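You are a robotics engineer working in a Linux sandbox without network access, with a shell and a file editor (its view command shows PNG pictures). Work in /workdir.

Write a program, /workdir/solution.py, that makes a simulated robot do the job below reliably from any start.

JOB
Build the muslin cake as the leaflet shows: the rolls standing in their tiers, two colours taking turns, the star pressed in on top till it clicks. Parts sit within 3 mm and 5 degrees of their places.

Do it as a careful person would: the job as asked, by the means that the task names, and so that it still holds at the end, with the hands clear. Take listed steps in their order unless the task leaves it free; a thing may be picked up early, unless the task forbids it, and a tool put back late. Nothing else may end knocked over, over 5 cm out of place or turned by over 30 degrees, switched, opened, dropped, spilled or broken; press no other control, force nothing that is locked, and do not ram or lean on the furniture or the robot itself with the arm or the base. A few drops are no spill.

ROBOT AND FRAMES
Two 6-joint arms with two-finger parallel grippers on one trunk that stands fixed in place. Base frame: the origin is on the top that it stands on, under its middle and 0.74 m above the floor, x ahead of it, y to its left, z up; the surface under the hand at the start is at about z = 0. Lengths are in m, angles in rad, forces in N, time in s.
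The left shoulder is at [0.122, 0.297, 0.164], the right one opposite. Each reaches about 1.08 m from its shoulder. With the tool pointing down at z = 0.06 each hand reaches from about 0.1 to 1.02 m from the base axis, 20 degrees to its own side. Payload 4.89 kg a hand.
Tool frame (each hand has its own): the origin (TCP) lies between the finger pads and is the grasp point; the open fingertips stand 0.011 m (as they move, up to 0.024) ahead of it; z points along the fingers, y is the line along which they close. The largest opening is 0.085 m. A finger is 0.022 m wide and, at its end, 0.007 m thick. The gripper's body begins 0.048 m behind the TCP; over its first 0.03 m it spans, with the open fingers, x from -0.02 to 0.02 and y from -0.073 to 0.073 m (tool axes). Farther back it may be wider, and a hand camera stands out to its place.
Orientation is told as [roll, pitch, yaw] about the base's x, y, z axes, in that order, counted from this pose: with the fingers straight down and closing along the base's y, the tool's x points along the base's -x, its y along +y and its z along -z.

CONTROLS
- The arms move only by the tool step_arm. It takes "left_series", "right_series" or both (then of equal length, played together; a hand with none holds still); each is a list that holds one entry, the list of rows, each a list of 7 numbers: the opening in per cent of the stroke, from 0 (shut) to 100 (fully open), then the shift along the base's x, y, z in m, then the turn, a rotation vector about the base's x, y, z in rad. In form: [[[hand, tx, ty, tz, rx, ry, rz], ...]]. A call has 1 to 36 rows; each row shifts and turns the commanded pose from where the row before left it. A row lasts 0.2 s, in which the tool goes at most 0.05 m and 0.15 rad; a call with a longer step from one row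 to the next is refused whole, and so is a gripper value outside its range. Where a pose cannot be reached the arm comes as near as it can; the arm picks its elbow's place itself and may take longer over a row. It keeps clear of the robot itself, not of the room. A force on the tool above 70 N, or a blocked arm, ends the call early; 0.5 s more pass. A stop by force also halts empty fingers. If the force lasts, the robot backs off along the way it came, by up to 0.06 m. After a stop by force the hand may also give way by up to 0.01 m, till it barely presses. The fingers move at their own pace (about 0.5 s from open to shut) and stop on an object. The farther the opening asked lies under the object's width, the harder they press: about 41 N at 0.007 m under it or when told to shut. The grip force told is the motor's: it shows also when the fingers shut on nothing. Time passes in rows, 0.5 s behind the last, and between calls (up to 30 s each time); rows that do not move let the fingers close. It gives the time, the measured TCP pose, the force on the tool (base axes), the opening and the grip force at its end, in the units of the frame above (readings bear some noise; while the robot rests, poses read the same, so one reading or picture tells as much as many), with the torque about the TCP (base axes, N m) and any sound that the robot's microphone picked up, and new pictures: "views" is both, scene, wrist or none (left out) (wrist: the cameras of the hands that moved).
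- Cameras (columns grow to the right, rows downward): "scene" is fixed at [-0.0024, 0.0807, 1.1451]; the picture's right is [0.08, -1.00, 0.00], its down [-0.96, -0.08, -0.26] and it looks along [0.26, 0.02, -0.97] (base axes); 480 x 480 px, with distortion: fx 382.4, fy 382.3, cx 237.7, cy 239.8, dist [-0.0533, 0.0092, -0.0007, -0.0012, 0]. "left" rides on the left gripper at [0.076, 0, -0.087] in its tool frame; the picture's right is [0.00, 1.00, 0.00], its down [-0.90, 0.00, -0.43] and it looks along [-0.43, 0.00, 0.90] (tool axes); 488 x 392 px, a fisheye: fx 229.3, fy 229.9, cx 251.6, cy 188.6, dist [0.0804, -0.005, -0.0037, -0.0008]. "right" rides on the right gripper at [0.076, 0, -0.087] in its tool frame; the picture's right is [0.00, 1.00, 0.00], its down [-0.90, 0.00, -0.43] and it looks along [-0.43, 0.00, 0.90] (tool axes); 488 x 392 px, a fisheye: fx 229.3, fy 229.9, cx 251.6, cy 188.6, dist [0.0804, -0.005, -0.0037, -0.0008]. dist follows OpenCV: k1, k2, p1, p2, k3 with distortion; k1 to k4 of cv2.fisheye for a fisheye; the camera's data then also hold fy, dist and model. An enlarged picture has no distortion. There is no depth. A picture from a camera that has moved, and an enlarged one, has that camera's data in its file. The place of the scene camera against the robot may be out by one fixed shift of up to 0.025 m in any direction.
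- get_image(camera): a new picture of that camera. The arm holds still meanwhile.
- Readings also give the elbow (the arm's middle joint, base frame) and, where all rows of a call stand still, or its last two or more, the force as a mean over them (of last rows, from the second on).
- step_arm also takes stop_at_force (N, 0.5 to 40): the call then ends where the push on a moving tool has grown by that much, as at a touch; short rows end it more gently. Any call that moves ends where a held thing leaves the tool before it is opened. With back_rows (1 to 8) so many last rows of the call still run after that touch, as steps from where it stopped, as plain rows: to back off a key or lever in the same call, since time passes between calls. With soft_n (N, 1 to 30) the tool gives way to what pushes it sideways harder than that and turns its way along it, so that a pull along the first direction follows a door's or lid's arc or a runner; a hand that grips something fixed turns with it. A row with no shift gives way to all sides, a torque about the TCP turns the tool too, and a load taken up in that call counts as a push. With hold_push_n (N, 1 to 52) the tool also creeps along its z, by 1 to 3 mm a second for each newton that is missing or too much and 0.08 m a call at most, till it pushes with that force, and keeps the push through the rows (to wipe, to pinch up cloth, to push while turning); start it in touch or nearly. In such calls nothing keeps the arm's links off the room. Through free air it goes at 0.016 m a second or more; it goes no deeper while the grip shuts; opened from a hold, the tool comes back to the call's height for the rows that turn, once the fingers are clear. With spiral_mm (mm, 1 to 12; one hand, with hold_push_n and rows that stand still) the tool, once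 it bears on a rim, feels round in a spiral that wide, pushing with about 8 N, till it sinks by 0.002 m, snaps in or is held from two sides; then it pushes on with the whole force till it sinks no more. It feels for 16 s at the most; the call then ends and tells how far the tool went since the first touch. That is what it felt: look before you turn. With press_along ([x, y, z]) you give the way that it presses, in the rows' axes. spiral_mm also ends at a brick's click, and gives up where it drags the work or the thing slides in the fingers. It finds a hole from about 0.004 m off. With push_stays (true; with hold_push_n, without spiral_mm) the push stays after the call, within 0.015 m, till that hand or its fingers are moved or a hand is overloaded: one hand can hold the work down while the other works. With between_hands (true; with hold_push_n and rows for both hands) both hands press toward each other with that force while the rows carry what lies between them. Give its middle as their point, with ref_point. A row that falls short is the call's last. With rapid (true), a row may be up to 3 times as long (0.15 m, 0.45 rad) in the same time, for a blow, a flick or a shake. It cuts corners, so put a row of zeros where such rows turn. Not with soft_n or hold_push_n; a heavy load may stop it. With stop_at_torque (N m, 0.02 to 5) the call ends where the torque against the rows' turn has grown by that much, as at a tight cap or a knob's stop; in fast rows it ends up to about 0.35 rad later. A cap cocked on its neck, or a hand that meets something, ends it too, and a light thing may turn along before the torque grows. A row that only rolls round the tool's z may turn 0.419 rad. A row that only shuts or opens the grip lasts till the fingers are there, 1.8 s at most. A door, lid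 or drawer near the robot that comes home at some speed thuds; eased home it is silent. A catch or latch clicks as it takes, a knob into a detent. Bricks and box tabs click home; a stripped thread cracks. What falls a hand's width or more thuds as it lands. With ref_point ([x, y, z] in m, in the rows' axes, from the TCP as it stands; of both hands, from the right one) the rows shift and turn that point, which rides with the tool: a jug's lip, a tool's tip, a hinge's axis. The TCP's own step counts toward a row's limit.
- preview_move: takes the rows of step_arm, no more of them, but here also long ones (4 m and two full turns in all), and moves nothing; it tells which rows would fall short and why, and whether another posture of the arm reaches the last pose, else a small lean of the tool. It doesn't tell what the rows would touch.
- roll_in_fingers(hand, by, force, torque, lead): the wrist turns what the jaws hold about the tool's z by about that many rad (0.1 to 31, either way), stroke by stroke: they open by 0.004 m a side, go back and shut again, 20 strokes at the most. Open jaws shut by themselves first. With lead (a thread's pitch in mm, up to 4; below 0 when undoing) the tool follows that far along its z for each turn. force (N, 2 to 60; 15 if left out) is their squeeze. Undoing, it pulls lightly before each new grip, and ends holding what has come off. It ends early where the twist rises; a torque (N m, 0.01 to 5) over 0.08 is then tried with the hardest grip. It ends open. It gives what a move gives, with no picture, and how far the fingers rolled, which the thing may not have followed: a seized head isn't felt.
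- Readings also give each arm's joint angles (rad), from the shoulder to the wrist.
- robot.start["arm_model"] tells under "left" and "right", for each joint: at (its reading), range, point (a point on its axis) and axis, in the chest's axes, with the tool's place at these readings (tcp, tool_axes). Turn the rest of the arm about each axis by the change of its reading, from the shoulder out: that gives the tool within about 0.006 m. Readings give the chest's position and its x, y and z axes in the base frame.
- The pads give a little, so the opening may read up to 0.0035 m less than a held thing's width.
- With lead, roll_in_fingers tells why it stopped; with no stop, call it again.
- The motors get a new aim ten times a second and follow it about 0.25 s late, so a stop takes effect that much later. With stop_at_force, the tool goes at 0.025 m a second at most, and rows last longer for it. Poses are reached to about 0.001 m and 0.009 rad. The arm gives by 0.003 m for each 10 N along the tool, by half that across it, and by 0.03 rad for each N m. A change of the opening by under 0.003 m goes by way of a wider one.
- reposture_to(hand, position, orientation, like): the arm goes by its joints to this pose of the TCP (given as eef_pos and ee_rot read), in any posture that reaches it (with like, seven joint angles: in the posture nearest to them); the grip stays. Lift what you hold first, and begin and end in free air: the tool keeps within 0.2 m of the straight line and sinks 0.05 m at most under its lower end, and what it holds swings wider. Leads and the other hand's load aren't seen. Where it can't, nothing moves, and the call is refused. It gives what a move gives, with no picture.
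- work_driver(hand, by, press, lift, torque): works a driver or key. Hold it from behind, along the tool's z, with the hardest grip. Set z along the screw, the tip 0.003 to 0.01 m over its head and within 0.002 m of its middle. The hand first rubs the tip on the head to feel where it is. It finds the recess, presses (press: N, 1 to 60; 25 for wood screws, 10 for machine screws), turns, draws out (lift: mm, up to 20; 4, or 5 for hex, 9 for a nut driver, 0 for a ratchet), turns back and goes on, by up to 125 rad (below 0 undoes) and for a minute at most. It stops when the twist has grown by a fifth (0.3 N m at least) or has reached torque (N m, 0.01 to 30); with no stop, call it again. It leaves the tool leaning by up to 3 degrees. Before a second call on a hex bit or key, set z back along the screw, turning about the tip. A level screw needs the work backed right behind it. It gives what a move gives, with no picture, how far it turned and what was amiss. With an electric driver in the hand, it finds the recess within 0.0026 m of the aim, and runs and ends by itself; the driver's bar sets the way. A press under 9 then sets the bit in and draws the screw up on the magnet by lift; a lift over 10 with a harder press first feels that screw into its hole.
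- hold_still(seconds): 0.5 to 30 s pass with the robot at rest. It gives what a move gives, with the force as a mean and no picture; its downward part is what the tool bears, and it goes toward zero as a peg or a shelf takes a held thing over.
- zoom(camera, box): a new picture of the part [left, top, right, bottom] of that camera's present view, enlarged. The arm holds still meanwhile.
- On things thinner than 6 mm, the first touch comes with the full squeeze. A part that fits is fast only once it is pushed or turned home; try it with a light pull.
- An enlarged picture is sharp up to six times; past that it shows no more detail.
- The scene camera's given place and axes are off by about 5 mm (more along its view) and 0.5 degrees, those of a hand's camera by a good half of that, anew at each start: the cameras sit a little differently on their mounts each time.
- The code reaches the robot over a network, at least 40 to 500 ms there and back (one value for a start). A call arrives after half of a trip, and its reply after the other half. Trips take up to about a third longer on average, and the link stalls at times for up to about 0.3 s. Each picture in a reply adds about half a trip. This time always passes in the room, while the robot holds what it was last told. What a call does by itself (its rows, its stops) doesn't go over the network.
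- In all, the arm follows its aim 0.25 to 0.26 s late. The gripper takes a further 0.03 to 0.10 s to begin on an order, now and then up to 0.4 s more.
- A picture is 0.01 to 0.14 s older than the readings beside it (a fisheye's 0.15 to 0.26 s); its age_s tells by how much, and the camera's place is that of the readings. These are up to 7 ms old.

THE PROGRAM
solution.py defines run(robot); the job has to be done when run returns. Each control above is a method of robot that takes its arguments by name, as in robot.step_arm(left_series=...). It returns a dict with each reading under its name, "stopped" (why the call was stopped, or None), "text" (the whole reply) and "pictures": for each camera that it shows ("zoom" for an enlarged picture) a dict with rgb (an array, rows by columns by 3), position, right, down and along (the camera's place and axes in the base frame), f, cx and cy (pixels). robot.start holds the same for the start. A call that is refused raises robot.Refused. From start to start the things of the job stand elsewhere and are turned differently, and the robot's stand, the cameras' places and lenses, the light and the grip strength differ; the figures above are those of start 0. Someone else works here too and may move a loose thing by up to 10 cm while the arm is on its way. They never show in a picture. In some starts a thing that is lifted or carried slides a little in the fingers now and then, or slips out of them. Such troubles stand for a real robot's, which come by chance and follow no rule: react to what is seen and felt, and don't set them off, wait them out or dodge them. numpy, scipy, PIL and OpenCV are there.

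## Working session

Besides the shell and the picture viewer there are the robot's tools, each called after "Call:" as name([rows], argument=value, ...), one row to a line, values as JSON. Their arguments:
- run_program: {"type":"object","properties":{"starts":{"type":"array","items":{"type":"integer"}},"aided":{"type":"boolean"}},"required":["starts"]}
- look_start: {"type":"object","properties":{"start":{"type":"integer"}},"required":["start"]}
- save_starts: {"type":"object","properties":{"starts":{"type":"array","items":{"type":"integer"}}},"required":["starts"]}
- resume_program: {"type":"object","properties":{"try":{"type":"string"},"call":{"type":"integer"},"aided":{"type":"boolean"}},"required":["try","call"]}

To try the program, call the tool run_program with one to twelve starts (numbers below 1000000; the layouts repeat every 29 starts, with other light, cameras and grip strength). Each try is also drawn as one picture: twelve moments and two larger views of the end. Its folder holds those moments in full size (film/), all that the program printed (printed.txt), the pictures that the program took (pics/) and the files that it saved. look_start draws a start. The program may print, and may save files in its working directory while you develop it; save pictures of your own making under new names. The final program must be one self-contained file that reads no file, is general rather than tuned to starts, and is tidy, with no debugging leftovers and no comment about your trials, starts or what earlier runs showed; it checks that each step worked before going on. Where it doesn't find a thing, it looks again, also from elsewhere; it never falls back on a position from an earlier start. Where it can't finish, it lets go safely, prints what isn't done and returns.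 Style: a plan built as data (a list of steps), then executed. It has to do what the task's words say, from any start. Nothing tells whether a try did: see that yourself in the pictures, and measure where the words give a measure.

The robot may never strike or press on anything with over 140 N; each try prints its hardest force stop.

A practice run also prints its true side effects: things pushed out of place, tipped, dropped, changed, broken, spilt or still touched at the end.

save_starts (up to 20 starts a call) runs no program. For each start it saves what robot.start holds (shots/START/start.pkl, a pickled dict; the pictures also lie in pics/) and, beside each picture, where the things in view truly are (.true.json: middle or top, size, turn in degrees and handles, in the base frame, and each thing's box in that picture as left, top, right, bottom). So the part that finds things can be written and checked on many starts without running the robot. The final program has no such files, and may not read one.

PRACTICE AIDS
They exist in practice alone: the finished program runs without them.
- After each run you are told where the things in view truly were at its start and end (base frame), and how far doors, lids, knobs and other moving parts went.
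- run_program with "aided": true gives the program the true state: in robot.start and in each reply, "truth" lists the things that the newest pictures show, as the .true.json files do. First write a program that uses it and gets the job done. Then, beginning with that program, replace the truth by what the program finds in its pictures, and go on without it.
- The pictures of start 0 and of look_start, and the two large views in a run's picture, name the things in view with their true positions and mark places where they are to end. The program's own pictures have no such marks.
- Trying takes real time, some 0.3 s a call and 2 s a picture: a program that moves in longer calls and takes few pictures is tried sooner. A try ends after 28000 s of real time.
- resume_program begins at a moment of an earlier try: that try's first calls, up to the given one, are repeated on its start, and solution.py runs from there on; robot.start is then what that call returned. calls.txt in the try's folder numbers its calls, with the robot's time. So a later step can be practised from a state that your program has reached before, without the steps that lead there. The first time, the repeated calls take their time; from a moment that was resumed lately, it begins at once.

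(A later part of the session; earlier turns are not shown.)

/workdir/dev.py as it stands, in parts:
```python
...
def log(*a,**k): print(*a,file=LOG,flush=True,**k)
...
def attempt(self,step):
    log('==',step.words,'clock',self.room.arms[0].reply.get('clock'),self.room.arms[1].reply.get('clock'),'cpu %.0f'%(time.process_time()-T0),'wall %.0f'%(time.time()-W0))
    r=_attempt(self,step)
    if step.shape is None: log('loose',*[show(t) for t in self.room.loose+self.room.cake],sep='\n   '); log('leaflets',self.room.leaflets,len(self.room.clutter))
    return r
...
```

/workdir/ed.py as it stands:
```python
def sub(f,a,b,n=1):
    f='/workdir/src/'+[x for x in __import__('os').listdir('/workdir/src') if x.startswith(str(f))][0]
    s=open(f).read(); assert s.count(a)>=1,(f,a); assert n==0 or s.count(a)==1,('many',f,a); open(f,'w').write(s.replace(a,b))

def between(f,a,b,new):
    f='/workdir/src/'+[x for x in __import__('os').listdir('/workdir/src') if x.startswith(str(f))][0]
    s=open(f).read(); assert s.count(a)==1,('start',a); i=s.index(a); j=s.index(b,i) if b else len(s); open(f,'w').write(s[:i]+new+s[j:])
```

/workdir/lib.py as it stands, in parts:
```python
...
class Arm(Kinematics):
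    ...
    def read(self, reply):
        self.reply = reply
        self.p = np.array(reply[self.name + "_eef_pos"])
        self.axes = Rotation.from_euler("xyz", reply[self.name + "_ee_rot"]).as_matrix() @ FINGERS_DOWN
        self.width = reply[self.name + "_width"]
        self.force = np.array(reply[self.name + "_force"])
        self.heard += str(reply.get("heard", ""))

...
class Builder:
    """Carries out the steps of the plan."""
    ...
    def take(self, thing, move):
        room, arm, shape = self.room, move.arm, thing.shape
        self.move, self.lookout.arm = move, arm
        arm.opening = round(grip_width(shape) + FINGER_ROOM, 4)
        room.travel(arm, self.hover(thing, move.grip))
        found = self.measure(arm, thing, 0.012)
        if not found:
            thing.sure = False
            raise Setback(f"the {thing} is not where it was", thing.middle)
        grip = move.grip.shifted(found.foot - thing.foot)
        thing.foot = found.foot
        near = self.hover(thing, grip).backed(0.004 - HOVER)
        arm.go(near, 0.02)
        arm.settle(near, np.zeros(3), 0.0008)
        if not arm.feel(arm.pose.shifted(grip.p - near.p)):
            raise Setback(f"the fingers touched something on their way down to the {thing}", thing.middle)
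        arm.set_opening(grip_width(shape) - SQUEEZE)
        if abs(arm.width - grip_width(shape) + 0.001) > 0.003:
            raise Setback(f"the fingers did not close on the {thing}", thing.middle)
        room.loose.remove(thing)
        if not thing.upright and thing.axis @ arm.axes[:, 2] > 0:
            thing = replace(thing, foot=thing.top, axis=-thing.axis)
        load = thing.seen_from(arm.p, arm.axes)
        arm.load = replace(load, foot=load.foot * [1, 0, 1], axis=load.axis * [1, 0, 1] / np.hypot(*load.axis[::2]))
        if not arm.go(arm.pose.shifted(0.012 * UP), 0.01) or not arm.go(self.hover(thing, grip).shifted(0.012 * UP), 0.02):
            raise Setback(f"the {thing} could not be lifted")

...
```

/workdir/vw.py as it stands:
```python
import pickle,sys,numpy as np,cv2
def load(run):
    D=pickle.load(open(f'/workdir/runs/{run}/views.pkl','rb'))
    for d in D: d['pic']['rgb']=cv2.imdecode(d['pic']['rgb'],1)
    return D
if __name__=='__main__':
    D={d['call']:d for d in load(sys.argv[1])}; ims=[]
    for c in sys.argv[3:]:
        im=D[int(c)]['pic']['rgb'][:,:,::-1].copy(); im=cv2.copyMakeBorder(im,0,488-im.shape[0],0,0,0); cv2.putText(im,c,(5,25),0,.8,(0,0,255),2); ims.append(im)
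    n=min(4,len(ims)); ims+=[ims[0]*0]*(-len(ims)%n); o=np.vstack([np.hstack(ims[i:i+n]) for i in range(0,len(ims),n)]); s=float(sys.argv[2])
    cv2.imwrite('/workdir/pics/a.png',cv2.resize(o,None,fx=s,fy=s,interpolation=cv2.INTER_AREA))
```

View /workdir/runs/016_start16/film.png

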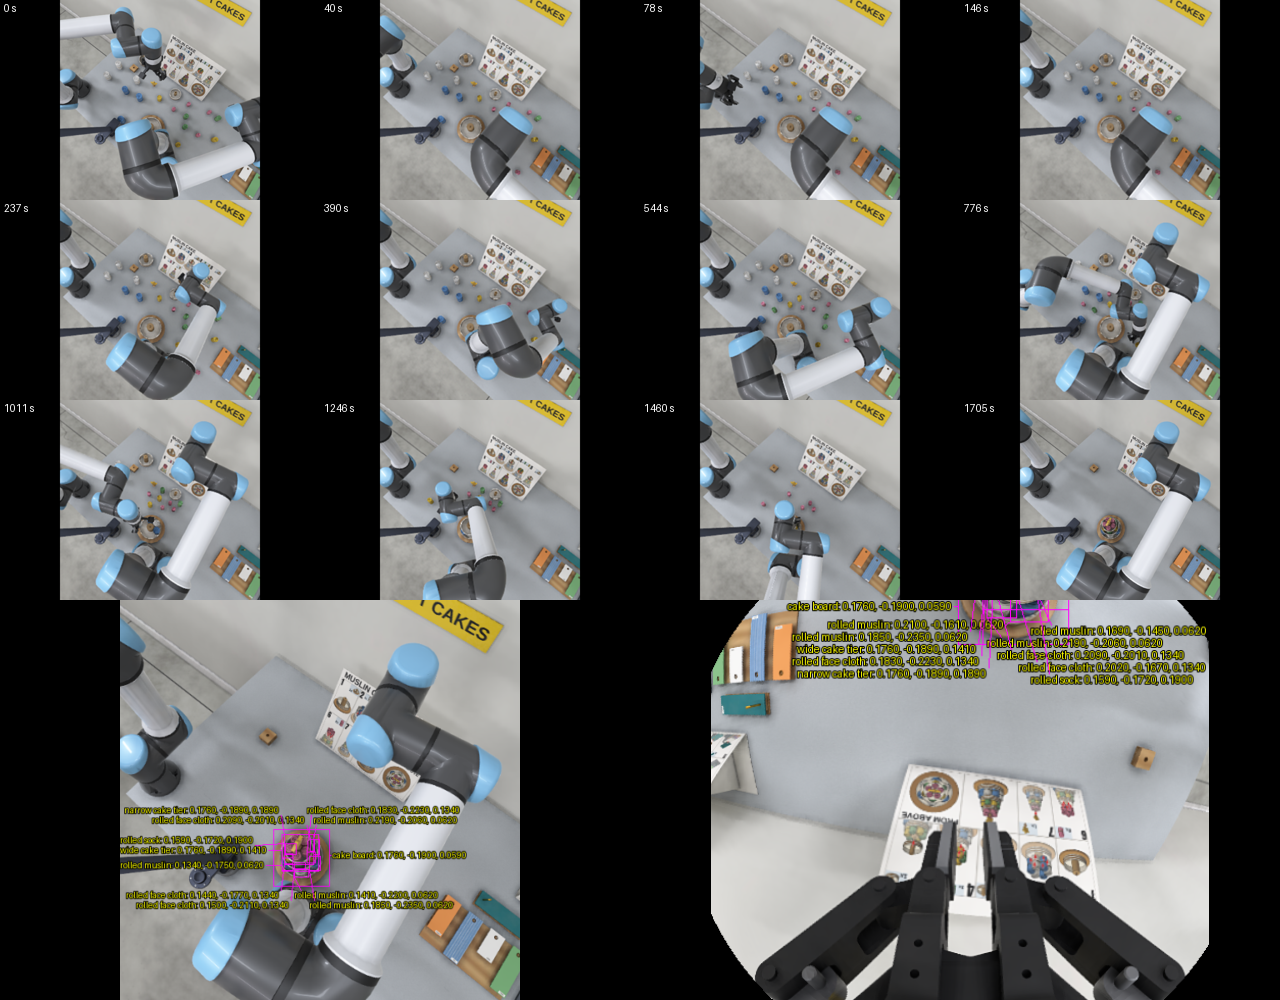

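```bash
cd /workdir; cp -r src src_016; for s in 8 16 2 0; do tail -1 runs/016_start$s/log.txt; grep -c SETBACK runs/016_start$s/log.txt; grep SETBACK runs/016_start$s/log.txt; done; python3 t_ring2.py 016_start8 016_start16 016_start2 016_start0; ls runs/016_start0
```

```text
end cpu 107 wall 1086 maxrss MB 403
0
end cpu 230 wall 1442 maxrss MB 404
1
!! SETBACK ('the pink sock is not where it was', array([ 0.3425, -0.465 ,  0.022 ]))
end cpu 102 wall 1086 maxrss MB 378
0
end cpu 114 wall 993 maxrss MB 401
1
!! SETBACK ('the fingers touched something on their way down to the blue muslin', array([0.1639354 , 0.38244905, 0.0375    ]))
016_start8 muslin rad [-0.6 -0.2  nan -0.1  0.2 -0.4] tan [ 1.   0.5  nan -0.4 -1.2  0.4] dev 1.2
016_start8  cloth rad [-0.8 -0.5 -0.3  0.4 -0.5  0.6] tan [ 0.8  0.6 -0.8 -0.2 -0.6  0.4] dev 1.1
016_start8 sock   rad [-1.1  0.7 -0.4 -0.4 -0.4] tan [ 1.7  0.6  0.1 -1.1  0.3] dev 1.8
calls.txt
film
film.png
log.txt
pics
printed.txt
solution.py
views.pkl/workdir/t_ring2.py:16: RuntimeWarning: Mean of empty slice.
  print(run,tier.roll.name[-6:].ljust(6),'rad',np.round(np.where(ok,q.real,np.nan),1),'tan',np.round(np.where(ok,q.imag,np.nan),1),'dev %.1f'%abs(q-1j*q.imag[ok].mean())[ok].max())
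numpy/_core/_methods.py:144: RuntimeWarning: invalid value encountered in scalar divide
  ret = ret.dtype.type(ret / rcount)
Traceback (most recent call last):
  File "/workdir/t_ring2.py", line 16, in <module>
    print(run,tier.roll.name[-6:].ljust(6),'rad',np.round(np.where(ok,q.real,np.nan),1),'tan',np.round(np.where(ok,q.imag,np.nan),1),'dev %.1f'%abs(q-1j*q.imag[ok].mean())[ok].max())
                                                                                                                                                ~~~~~~~~~~~~~~~~~~~~~~~~~~~~~~~~~~~^^
ValueError: zero-size array to reduction operation maximum which has no identity
```

```bash
cd /workdir && cat t_ring2.py; grep -n -B14 -A25 "SETBACK" runs/016_start0/log.txt | grep -v "pic " | cut -c1-200
```

```text
import vw,sys,re
from lib import *
# ring deviations (radial, tangential mm) measured in the view taken of the cake before the next tier / star
for run in sys.argv[1:]:
    D={d['call']:d for d in vw.load(run)}; L=open(f'runs/{run}/log.txt').read()
    for tier,nxt in zip(TIERS,('put the wide','put the narrow','press the star')):
        if '== '+nxt not in L: continue
        t=L[L.index('== '+nxt):]; t=t[:t.index('\n==')] if '\n==' in t else t
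        m=re.findall(r'pic (\d+) \w+ zoom\n  fit_tray <%s .*?-> <[a-z ]+ (\[.*?\])'%tier.tray.name,t)
        if not m: continue
        d=D[int(m[-1][0])]; c=np.array(eval(m[-1][1]))/1e3; v=View(d['pic'],d['mount'],d['tint'],d['robot']); q=[];S=[]
        for i in range(tier.count):
            a=i*2*np.pi/tier.count; r=Thing(tier.roll,'',c+tier.tray.floor*UP+tier.ring*heading(a),UP)
            p,s=find_spiral(v,tier.roll,r.along(tier.roll.height-GROOVE),UP,.006); q.append(complex(*(p-c)[:2])*np.exp(-1j*a)*1e3-tier.ring*1e3); S.append(s)
        q=np.array(q); ok=np.array(S)>.5
        print(run,tier.roll.name[-6:].ljust(6),'rad',np.round(np.where(ok,q.real,np.nan),1),'tan',np.round(np.where(ok,q.imag,np.nan),1),'dev %.1f'%abs(q-1j*q.imag[ok].mean())[ok].max())
310-    mv 240 l 3 P([137.8, 91.1, 153.2],-2.68,0.00) err [0.4, -0.2, 0.4] [0, 0, 0] F [-0.1, 0.3, 0.0] w 48.9   
312-  fit_roll <white muslin [140.0, 93.6, 24.0] ax[0.0, 0.0] s0.00> -> <white muslin [140.4, 93.4, 24.0] ax[0.0, 0.0] s0.84> 0.0s T[-0.6, 0.4, -0.5] cam[0.4, -0.6] tilt 0 yaw -30.0
313-== stand muslin 5 (blue) in the board clock 422.6 233.7 cpu 83 wall 442
314-  choose -> (<blue muslin [167.5, 377.5, 0.0] ax[0.0, 0.0] s0.70>, M(11.6,left,park[181.7, -843.6, 420.0],P([173.4, 374.1, 70.1],2.62,-0.70),None)) 1.5s 
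315-    mv 245 l 45 P([211.2, 352.3, 121.9],2.62,-0.70) err [0.9, -0.5, 0.4] [4, 0, -1] F [0.0, 0.5, -0.3] w 57.7   
317-  fit_roll <blue muslin [167.5, 377.5, 0.0] ax[0.0, 0.0] s0.70> -> <blue muslin [163.9, 382.4, 0.0] ax[0.0, 0.0] s0.86> 0.1s T[-1.1, 1.4, -0.5] cam[1.6, -0.7] tilt 0 yaw 91.0
318-    mv 247 l 4 P([193.1, 365.6, 102.0],2.62,-0.70) err [1.2, 0.7, -0.2] [3, -2, -1] F [-0.3, -0.1, 0.2] w 57.7   
319-    mv 248 l 1 P([192.1, 365.0, 102.0],2.62,-0.70) err [0.0, 0.9, -0.6] [3, -2, -1] F [0.9, 0.7, 0.3] w 57.7   
320-    mv 249 l 1 P([192.8, 364.8, 102.0],2.62,-0.70) err [0.6, 0.3, -0.7] [3, -2, -1] F [-1.0, 0.0, -0.1] w 57.7   
321-    mv 250 l 10 P([169.5, 378.2, 70.1],2.62,-0.70) err [3.8, -2.3, 4.5] [3, -2, -1] F [-0.1, 0.3, 0.2] w 57.7 stop_at_force   
322-    mv 251 l 3 P([169.5, 378.2, 70.1],2.62,-0.70) err [3.9, -2.3, 4.6] [3, -2, -1] F [0.2, -0.2, -0.3] w 57.7 stop_at_force   
323-    mv 252 l 3 P([169.5, 378.2, 70.1],2.62,-0.70) err [3.9, -2.3, 4.6] [3, -2, -1] F [-0.2, 0.4, 0.0] w 57.7 stop_at_force   
324:!! SETBACK ('the fingers touched something on their way down to the blue muslin', array([0.1639354 , 0.38244905, 0.0375    ]))
325-    mv 253 l 1 P([173.4, 375.9, 74.7],2.62,-0.70) err [0.0, 0.0, -0.1] [3, -2, 0] F [0.9, 0.6, -0.6] w 63.2   
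326-    mv 254 l 14 P([206.9, 356.6, 120.6],2.62,-0.70) err [0.0, -1.0, -1.2] [2, -3, 0] F [-0.4, 0.0, -0.3] w 63.2 stop_at_force   
327-    mv 256 l 12 P([196.4, 363.7, 259.8],2.62,-0.10) err [-0.5, -1.2, -1.9] [-2, 1, 0] F [0.1, 0.1, -0.7] w 63.2   
329-    mv 259 l 30 P([199.4, 361.9, 259.3],5.76,0.20) err [-0.0, -0.2, -0.7] [3, 1, 1] F [0.5, -0.7, 0.1] w 63.2   
331-    mv 262 l 14 P([215.9, 472.4, 241.1],1.05,0.45) err [0.4, 0.2, 0.2] [-5, 6, 0] F [0.7, 0.7, 0.1] w 63.2   
333-    mv 265 l 25 P([112.0, 292.5, 241.1],-2.09,0.45) err [0.6, -0.5, 0.3] [-1, 0, 0] F [0.4, 0.7, 0.5] w 63.2   
335-    preview ould fall short: row 31 (row 31: the arm would meet the robot's body; short by 0.004 m and 0.0 rad; no clear posture reaches the last pose from here; it does with the tool turned by [0
336-    preview nd would fall short: row 19 (row 19: the arm would meet the robot's body; short by 0.004 m and 0.0 rad; no clear posture reaches the last pose from here; it does with the tool turned b
337-    mv 270 r 14 P([-84.1, -694.8, 500.0],-2.50,0.00) err [1.2, -0.1, -2.1] [1, -6, -3] F [-0.4, -0.4, -0.2] w 85.2   
338-    preview ould fall short: row 31 (row 31: the arm would meet the robot's body; short by 0.004 m and 0.0 rad; no clear posture reaches the last pose from here; it does with the tool turned by [0
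339-    preview nd would fall short: row 19 (row 19: the arm would meet the robot's body; short by 0.004 m and 0.0 rad; no clear posture reaches the last pose from here; it does with the tool turned b
340-    mv 275 l 44 P([-84.1, 695.0, 500.0],2.50,0.00) err [0.2, -1.3, 0.5] [3, 0, -1] F [0.0, -0.5, -0.1] w 63.2   
341-  choose -> (<blue muslin [163.9, 382.4, 0.0] ax[0.0, 0.0] s0.70>, M(2.6,right,park[-84.1, 695.0, 500.0],P([172.6, 380.1, 67.7],6.02,1.00),None)) 4.1s 
342-    mv 279 r 52 P([228.7, 365.1, 105.1],6.02,1.00) err [-0.1, -0.2, -1.0] [-5, 8, -6] F [0.8, -0.2, 0.2] w 58.0   
344-  fit_roll <blue muslin [163.9, 382.4, 0.0] ax[0.0, 0.0] s0.70> -> <blue muslin [166.0, 381.4, 0.0] ax[0.0, 0.0] s0.89> 0.0s T[1.0, 0.4, -0.5] cam[-0.8, -0.7] tilt 0 yaw 91.0
345-    mv 281 r 3 P([209.7, 369.7, 91.0],-0.26,1.00) err [0.2, -1.0, -0.3] [-4, 7, -6] F [0.2, -0.9, -1.0] w 58.0   
346-    mv 282 r 1 P([209.5, 370.6, 91.0],-0.26,1.00) err [-0.8, -0.9, -0.4] [-4, 7, -6] F [-0.3, -0.2, 0.0] w 58.0   
347-    mv 283 r 1 P([210.1, 370.7, 91.0],-0.26,1.00) err [-0.3, -1.1, -0.5] [-5, 8, -6] F [1.3, -0.7, 0.3] w 58.0   
348-    mv 284 r 11 P([175.1, 380.1, 67.7],-0.26,1.00) err [1.1, -0.8, -0.1] [-4, 7, -8] F [-0.5, 0.2, -0.2] w 58.0 stop_at_force   
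349-    mv 285 r 1 P([175.1, 380.1, 67.7],-0.26,1.00) err [1.2, -0.7, -0.1] [-5, 8, -6] F [0.6, 0.3, -0.4] w 43.8   
```

View /workdir/start0/pics/000_scene.png

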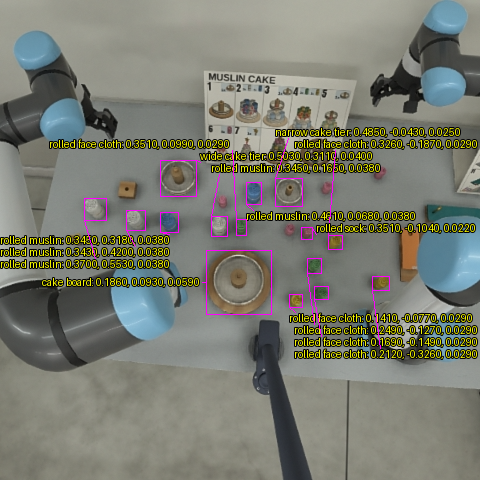

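```bash
cd /workdir && python3 - <<'E'
from ed import sub
sub(80,"the fingers touched something on their way down to the {thing}","the fingers did not get down to the {thing}")
s=open('t_ring2.py').read()
s=s.replace("""    for tier,nxt in""","""    m=re.search(r'^phase (\\S+)',L,re.M); ph=float(m.group(1)) if m else 0
    for tier,nxt in""").replace("a=i*2*np.pi/tier.count;","a=ph+i*2*np.pi/tier.count;").replace("        print(run,","        if ok.any(): print(run,")
open('t_ring2.py','w').write(s)
s=open('dev.py').read()
s=s.replace("""    if step.shape is None: log('loose'""","""    if step.action is Builder.turn_pattern: log('phase',self.phase)
    if step.shape is None: log('loose'""")
open('dev.py','w').write(s)
E
python3 t_ring2.py 016_start2 016_start0; ./mkdev.sh; cat src/30_scan.py src/40_fit.py
```

```text
016_start2 muslin rad [-0.4 -0.4 -0.7 -0.6 -0.5  nan] tan [-0.1  0.6 -0.2 -0.2 -0.7  nan] dev 0.9
016_start2  cloth rad [-0.7 -0.7 -0.2 -0.3  0.7 -1. ] tan [ 2.1  1.2  0.1 -0.5  0.7 -0.5] dev 1.7
016_start2 sock   rad [-0.2  0.3 -0.5 -0.6 -0.7] tan [ 0.4  0.4 -0.7 -0.8 -0.3] dev 0.8
016_start0 muslin rad [-1.   0.6 -0.2 -0.4 -0.7 -1. ] tan [-0.1 -0.1  0.8 -0.6 -0.1 -0. ] dev 1.0
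016_start0  cloth rad [-0.2 -0.4 -0.  -0.5 -0.2  1.6] tan [ 2.   0.6 -0.5 -1.2 -0.1 -0.6] dev 2.0
016_start0 sock   rad [-0.5  1.1 -0.3 -0.6 -0.8] tan [ 0.   1.  -0.4 -1.8  0.3] dev 1.7


# ------------------------------------------------ finding things on the table

CELL = 0.0025
LEAFLET_WIDTH, LEAFLET_LENGTH, LEAFLET_SLOPE = 0.42, 0.3, np.radians(60)


def table_tint(views):
    """The colour cast of one camera, taken from the grey table."""
    x, y = np.mgrid[0.0:0.55:0.01, -0.7:0.9:0.01]
    points = np.stack([x, y, 0 * x], -1).reshape(-1, 3)
    shades = np.vstack([np.column_stack([view.sample(view.rgb[..., c], points[view.sees(points)]) + 8.0
                                         for c in range(3)]) for view in views])
    return np.median(shades / shades.mean(1, keepdims=True), axis=0)


class Scan:
    """Several pictures laid over each other on level planes above a part of the table."""

    def __init__(self, views, low, high):
        self.views = views
        cells = 4 * np.ceil(np.subtract(high, low)[:2] / (4 * CELL)).astype(int)
        self.x, self.y = np.reshape(low[:2], (2, 1, 1)) + CELL * np.indices(cells)
        self.colour, self.images, self.planes = None, [], {}

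    def unfold(self, colour, grid):
        """Each view's likeness over a flat grid of points, with the weight that it deserves."""
        coarse = cv2.resize(grid, None, fx=0.25, fy=0.25, interpolation=cv2.INTER_AREA)
        if colour != self.colour:
            self.colour, self.images = colour, [view.likeness(colour).astype(np.float32) for view in self.views]
        for view, image in zip(self.views, self.images):
            uv, distance = (cv2.resize(values.astype(np.float32), grid.shape[1::-1])
                            for values in (view.pixels(coarse), np.linalg.norm(coarse - view.centre, axis=-1)))
            nearness = np.minimum(0.4 / distance, 1)
            weight = (cv2.remap(view.depth, uv, None, cv2.INTER_NEAREST) > distance) * nearness ** 2 * nearness
            yield cv2.remap(image, uv, None, cv2.INTER_LINEAR), weight

    def level(self, z):
        return np.stack([self.x, self.y, np.full_like(self.x, z)], -1)

    def plane(self, colour, z, slack=1):
        """How well the views agree that this colour lies at this height."""
        if (colour, z) not in self.planes:
            total, weights = 0.0, 0.08
            for image, weight in self.unfold(colour, self.level(z)):
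                total = total + weight * cv2.dilate(image, np.ones((slack, slack)))
                weights = weights + weight
            self.planes[colour, z] = (total / weights) ** 2
        return self.planes[colour, z]

    def covers(self, point):
        """Whether the views could have shown a part at this point."""
        inside = (self.x.min() + 0.025 < point[0] < self.x.max() - 0.025
                  and self.y.min() + 0.025 < point[1] < self.y.max() - 0.025)
        return inside and sum(view.sees(point[None])[0] for view in self.views) >= 2

    @staticmethod
    def match(plane, outside, band=0.008, around=1.0):
        """Mean within a shape less the mean in a band round it; outside(x, y) is the distance from its edge."""
        distance = outside(*np.mgrid[-34:35, -34:35] * CELL)
        inner, outer = distance < 0, (distance > 0.003) & (distance < 0.003 + band)
        return cv2.filter2D(plane, -1, inner / inner.sum() - around * outer / outer.sum())

    def disc(self, colour, z, radius, around=1.0):
        return self.match(self.plane(colour, z), lambda x, y: np.hypot(x, y) - radius, around=around)

    def bar(self, colour, z, length, width):
        """The best match of a bar at any bearing, and that bearing."""
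        angles = np.linspace(0, np.pi, 18, endpoint=False)
        scores = np.array([self.match(self.plane(colour, z), lambda x, y, a=a: np.maximum(
            abs(x * np.cos(a) + y * np.sin(a)) - length / 2,
            abs(y * np.cos(a) - x * np.sin(a)) - width / 2)) for a in angles])
        return scores.max(0), angles[scores.argmax(0)]

    def peaks(self, score, least):
        best = (score >= cv2.dilate(score, np.ones((9, 9)))) & (score > least)
        return [((i, j), np.array([self.x[i, j], self.y[i, j], 0.0])) for i, j in np.argwhere(best)]

    def rolls(self, shape, colour):
        score = self.disc(colour, shape.height, shape.radius - 0.002)
        found = [Thing(shape, colour, p, UP, score[at]) for at, p in self.peaks(score, 0.2)]
        score, angle = self.bar(colour, 1.4 * shape.radius, shape.height - 0.003, 1.6 * shape.radius)
        for at, p in self.peaks(score, 0.25):
            axis = heading(angle[at])
            found.append(Thing(shape, colour, p + shape.radius * UP - shape.height / 2 * axis, axis, score[at] - 0.08))
        return found

    def trays(self, shape, colour):
        rim = self.match(self.plane("rim", shape.rim_top, slack=2),
                         lambda x, y: abs(np.hypot(x, y) - shape.rim_in - 0.0015) - 0.002, 0.005)
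        post = self.disc(colour, shape.post_top - 0.006, shape.post, around=0.0)
        score = 1.6 * np.sqrt(np.maximum(rim, 0) * np.maximum(post, 0))
        return [Thing(shape, colour, p, UP, score[at]) for at, p in self.peaks(score, 0.25)]

    def stars(self, shape, colour):
        score, angle = self.bar(colour, shape.middle + 0.006, 1.7 * shape.radius, 1.2 * shape.thickness)
        return [Thing(shape, colour, p, UP, score[at], angle[at]) for at, p in self.peaks(score, 0.2)]

    def claims(self):
        """Everything that looks like a part, the likeliest first."""
        finders = {Roll: self.rolls, Tray: self.trays, Star: self.stars}
        claims = [thing for shape, colour, _ in KIT for thing in finders[type(shape)](shape, colour)]
        busy = self.plane("clutter", 0.01)
        for claim in claims:
            distance = np.hypot(self.x - claim.middle[0], self.y - claim.middle[1]) - claim.shape.radius
            claim.score -= 0.7 * max(busy[(distance > 0.01) & (distance < 0.035)].mean() - 0.15, 0)
        return sorted((claim for claim in claims if claim.score > 0.15), key=lambda claim: -claim.score)

    def clutter(self):
        """Low pillars over whatever is not bare table."""
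        cells = self.level(0.01)[2::5, 2::5][cv2.blur(self.plane("clutter", 0.01), (5, 5))[2::5, 2::5] > 0.4]
        return np.c_[cells[:, :2], np.tile([0.009, 0.04], (len(cells), 1))]

    def leaflets(self):
        """Where printed sheets lean: the middle of each one's lower edge."""
        up, y = np.mgrid[0.005:0.195:0.004, -1.2:1.198:0.004]
        edges, profiles = np.arange(0.4, 0.72, 0.005), []
        for edge in edges:
            grid = np.stack([edge + up * np.cos(LEAFLET_SLOPE), y, up * np.sin(LEAFLET_SLOPE)], -1)
            image, weight = np.array(list(self.unfold("print", grid))).transpose(1, 0, 2, 3)
            agreement = (image * weight).sum(0) ** 2 - ((image * weight) ** 2).sum(0)
            profiles.append((agreement / (weight.sum(0) ** 2 - (weight ** 2).sum(0) + 0.05)).mean(0))
        score = cv2.blur(np.array(profiles), (int(0.95 * LEAFLET_WIDTH / 0.004), 1))
        found = []
        while score.max() > 0.06:
            i, j = np.unravel_index(score.argmax(), score.shape)
            found.append(np.array([edges[i], y[0, j], score[i, j]]))
            score[:, abs(y[0] - y[0, j]) < LEAFLET_WIDTH] = 0
        return found


# --------------------------------------------------- measuring in close views

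PITCH, GROOVE = 0.0041, 0.0011
GOOD_SPIRAL = 0.5


def find_spiral(view, shape, near, axis=UP, reach=0.01):
    """The middle of a roll's wound end, in the plane through near, and how clearly it shows."""
    step = 0.0005
    size, spare = int((shape.radius - 0.003) / step), int(reach / step)
    u, v = across(axis)
    a, b = np.mgrid[-size - spare:size + spare + 1, -size - spare:size + spare + 1] * step
    grid = near + a[..., None] * u + b[..., None] * v
    image = view.sample(view.light, grid)
    image = np.clip(image - blur(image, 0.4 * PITCH / step), -0.4, 0.4) * view.sees(grid)
    a, b = np.mgrid[-size:size + 1, -size:size + 1] * step
    r = np.hypot(a, b)
    weight = ((r > 0.002) & (r < size * step)) / np.maximum(r, 0.005)
    weight /= weight.sum()

    def swept(values, kernel):
        return cv2.matchTemplate(values.astype(np.float32), kernel.astype(np.float32), cv2.TM_CCORR)

    phases = [2 * np.pi * r / PITCH + hand * np.arctan2(b, a) for hand in (1, -1)]
    wave = np.max([np.hypot(swept(image, weight * np.cos(phase)), swept(image, weight * np.sin(phase)))
                   for phase in phases], axis=0)
    score = wave / np.sqrt(swept(image ** 2, weight) / 2 + 1e-5)
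    i, j = 1 + np.array(np.unravel_index(score[1:-1, 1:-1].argmax(), np.subtract(score.shape, 2)))
    fine = [np.clip((c - a) / (4 * b - 2 * a - 2 * c + 1e-9), -1, 1)
            for a, b, c in (score[i - 1:i + 2, j], score[i, j - 1:j + 2])]
    return near + step * ((i - spare + fine[0]) * u + (j - spare + fine[1]) * v), score[i, j]


def fit_roll(view, roll, reach):
    """The roll whose top shows near that of the one given, with the same axis; or None."""
    near = roll.along(roll.shape.height - GROOVE)
    found, score = find_spiral(view, roll.shape, near, roll.axis, reach)
    if score < GOOD_SPIRAL or view.colour_at(circle(found, 0.6 * roll.shape.radius, roll.axis)) != roll.colour:
        return None
    return replace(roll, foot=roll.foot + found - near, score=score)


def fit_shifted_roll(view, roll, shifts):
    """The roll that shows where the one given would after sliding along its axis by about one of these shifts."""
    fits = [fit_roll(view, roll.moved(shift * roll.axis), 0.005) for shift in shifts]
    found = max(filter(None, fits), key=lambda fit: fit.score, default=None)
    if found:
        ray = found.top - view.centre
        slant = ray / (ray @ roll.axis) - roll.axis
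        shift = (found.top - roll.top) @ roll.axis - (found.top - roll.top) @ slant / (slant @ slant)
        return fit_roll(view, roll.moved(np.sign(shift) * max(abs(shift) - 0.0008, 0) * roll.axis), 0.005)
    return None


def fit_lying_roll(view, roll):
    """A roll that lies near the one given with an end towards the camera; or None."""
    shape, towards = roll.shape, bearing(view.centre - roll.middle)
    middle = roll.middle * [1, 1, 0] + shape.radius * UP

    def end_at(angle, near, reach):
        point, score = find_spiral(view, shape, near, heading(angle), reach)
        ray = point - view.centre
        return score, angle, view.centre + ray * (shape.radius - view.centre[2]) / ray[2]

    def best(tries):
        return max(tries, key=lambda found: found[0])

    score, angle, end = best(end_at(angle, middle + (shape.height / 2 + depth) * heading(angle), 0.03)
                             for angle in towards + np.linspace(-0.8, 0.8, 9) for depth in (-0.018, 0, 0.018))
    for spread in (0.3, 0.1):
        score, angle, end = best([end_at(angle + change, end, 0.003) for change in np.linspace(-spread, spread, 9)])
    if score < GOOD_SPIRAL - 0.1 or view.colour_at(circle(end, 0.6 * shape.radius, heading(angle))) != roll.colour:
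        return None
    return replace(roll, foot=end - shape.height * heading(angle), axis=heading(angle), score=score)


def tray_outline(tray):
    """Points on the edges of a tray's rim and post, their outward directions, and which edge each lies on."""
    shape, outward = tray.shape, circle(np.zeros(3), 1.0, tray.axis)
    rings = [(shape.rim_out, shape.rim_top), (shape.rim_in, shape.rim_top), (shape.post, shape.post_top)]
    points = np.vstack([tray.along(height) + radius * outward for radius, height in rings])
    return points, np.tile(outward, (3, 1)), np.repeat(np.arange(3), len(outward))


def edge_contrast(view, points, outward, edge, width):
    """How strongly each point lies on its edge: the rim is paler, the post warmer than what borders it."""
    def fall(image):
        return view.sample(image, points - width * outward) - view.sample(image, points + width * outward)

    return np.where(edge == 2, fall(view.warmth), np.where(edge == 0, 1, -1) * fall(view.light))


def tray_edges(view, tray, reach):
    """Where the edges show within reach of the tray's outline: the outline's indices and the points."""
    points, outward, edge = tray_outline(tray)
    steps = np.linspace(-reach, reach, 41)[:, None, None]
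    contrast = blur(edge_contrast(view, points + steps * outward, outward, edge, 0.0005), 0.7)
    best = contrast.argmax(0)
    good = (contrast.max(0) > 0.04) & (best > 0) & (best < len(steps) - 1) & view.sees(points)
    return np.flatnonzero(good), (points + steps[best, 0] * outward)[good]


def edge_misses(view, tray, indices, pixels):
    """How far, in pixels, the tray's outline passes from the edges found."""
    points, outward, _ = tray_outline(tray)
    here = view.pixels(points[indices])
    tangent = view.pixels((points + 1e-4 * np.cross(tray.axis, outward))[indices]) - here
    miss = pixels - here
    return (miss[:, 0] * tangent[:, 1] - miss[:, 1] * tangent[:, 0]) / np.linalg.norm(tangent, axis=1)


def fit_tray(view, tray, reach, freedoms=2, post=0.4):
    """The tray that shows near the one given, with that share of its post's edge; or None.
    A third freedom is its height, two more are its tilt."""
    u, v = across(tray.axis)
    points, outward, edge = (values[::2] for values in tray_outline(tray))
    shifts = np.array([a * u + b * v for a, b in itertools.product(np.arange(-reach, reach + 1e-4, 0.0012), repeat=2)])
    moved = points + shifts[:, None]
    contrast = np.clip(edge_contrast(view, moved, outward, edge, 0.0014), -0.2, 0.2) * view.sees(moved)
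    tray = replace(tray, foot=tray.foot + shifts[contrast.sum(1).argmax()])

    def changed(by):
        rise, *tilt = np.pad(by, (0, 5 - freedoms))[2:]
        axis = turn(tilt[0] * u + tilt[1] * v) @ tray.axis
        return replace(tray, foot=tray.foot + by[0] * u + by[1] * v + rise * tray.axis, axis=axis)

    scale = view.metres_per_pixel(tray.top)
    for window in (0.003, 0.002, 0.0012):
        indices, found = tray_edges(view, tray, window)
        if len(indices) < 30:
            return None
        pixels = view.pixels(found)
        fit = least_squares(lambda by: edge_misses(view, changed(by), indices, pixels), np.zeros(freedoms),
                            loss="cauchy", f_scale=0.2 * window / scale, x_scale=1e-3)
        tray = changed(fit.x)
    points, _, edge = tray_outline(tray)
    close = np.bincount(edge[indices[abs(fit.fun) * scale < 0.0008]], minlength=3)
    seen = np.bincount(edge[view.sees(points)], minlength=3)
    score = close.sum() / seen.sum()
    return replace(tray, score=score) if score > 0.45 and close[2] >= post * seen[2] else None


def fit_mount(views, tray):
    """How a camera sits on its hand, from views of one tray; and the median miss in pixels."""
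    sights = []
    for view in views:
        found = fit_tray(view, tray, 0.018, freedoms=5)
        if found:
            indices, points = tray_edges(view, found, 0.001)
            sights.append((view.picture, indices, view.pixels(points)))
    if len(sights) < 3:
        return np.zeros(6), np.inf

    def misses(values):
        moved = replace(tray, foot=tray.foot + [*values[6:], 0])
        return np.concatenate([edge_misses(View(picture, values[:6]), moved, indices, pixels)
                               for picture, indices, pixels in sights] + [100 * values[:6]])

    values = least_squares(misses, np.zeros(8), x_scale=1e-3).x
    fit = least_squares(misses, values, loss="cauchy", f_scale=0.5, x_scale=1e-3)
    return fit.x[:6], np.median(abs(fit.fun))


def star_faces(star):
    """The corners of the two faces of the star's plate."""
    angle = np.arange(10)[:, None] * np.pi / 5
    normal = heading(star.yaw + np.pi / 2)
    corners = star.along(STAR.middle) + np.tile([[STAR.radius], [STAR.notch]], (5, 1)) * (
        np.cos(angle) * star.axis + np.sin(angle) * np.cross(normal, star.axis))
    return corners + STAR.thickness / 2 * normal, corners - STAR.thickness / 2 * normal


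def star_mask(view, star):
    front, back = ((view.pixels(face) * 16).round().astype(np.int32) for face in star_faces(star))
    mask = np.zeros(view.rgb.shape[:2], np.uint8)
    for polygon in [front, back] + [np.array([front[i], front[i - 1], back[i - 1], back[i]]) for i in range(10)]:
        cv2.fillPoly(mask, [polygon], 1, shift=4)
    return mask.astype(bool)


def fit_star(views, star):
    """The standing star that shows near the one given in views from two sides, or None."""
    golds = [view.likeness("gold") for view in views]
    gains = [np.where(view.depth > np.linalg.norm(star.top - view.centre), 2 * gold - 1, 0)
             for view, gold in zip(views, golds)]

    def changed(by):
        return replace(star, foot=star.foot + by[:3] / 1000, yaw=star.yaw + by[3] / 25)

    def misfit(by):
        return -sum(gain[star_mask(view, changed(by))].sum() for view, gain in zip(views, gains))

    guesses = itertools.product(range(-12, 13, 6), range(-12, 13, 6), (0, 15), np.linspace(-39, 39, 8, endpoint=False))
    by = min(map(np.array, guesses), key=misfit)
    for size in (4.0, 2.0, 0.7):
        simplex = by + size * np.eye(5, 4, -1)
        by = minimize(misfit, by, method="Nelder-Mead", options=dict(initial_simplex=simplex, xatol=0.03, fatol=3)).x
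    star, scores = changed(by), []
    for view, gold in zip(views, golds):
        mask = star_mask(view, star)
        border = cv2.dilate(mask.astype(np.uint8), np.ones((19, 19))).astype(bool) & ~mask
        scores.append(gold[mask].mean() - gold[border].mean() if mask.any() else 0.0)
    return replace(star, score=np.mean(scores)) if np.mean(scores) > 0.65 else None
```

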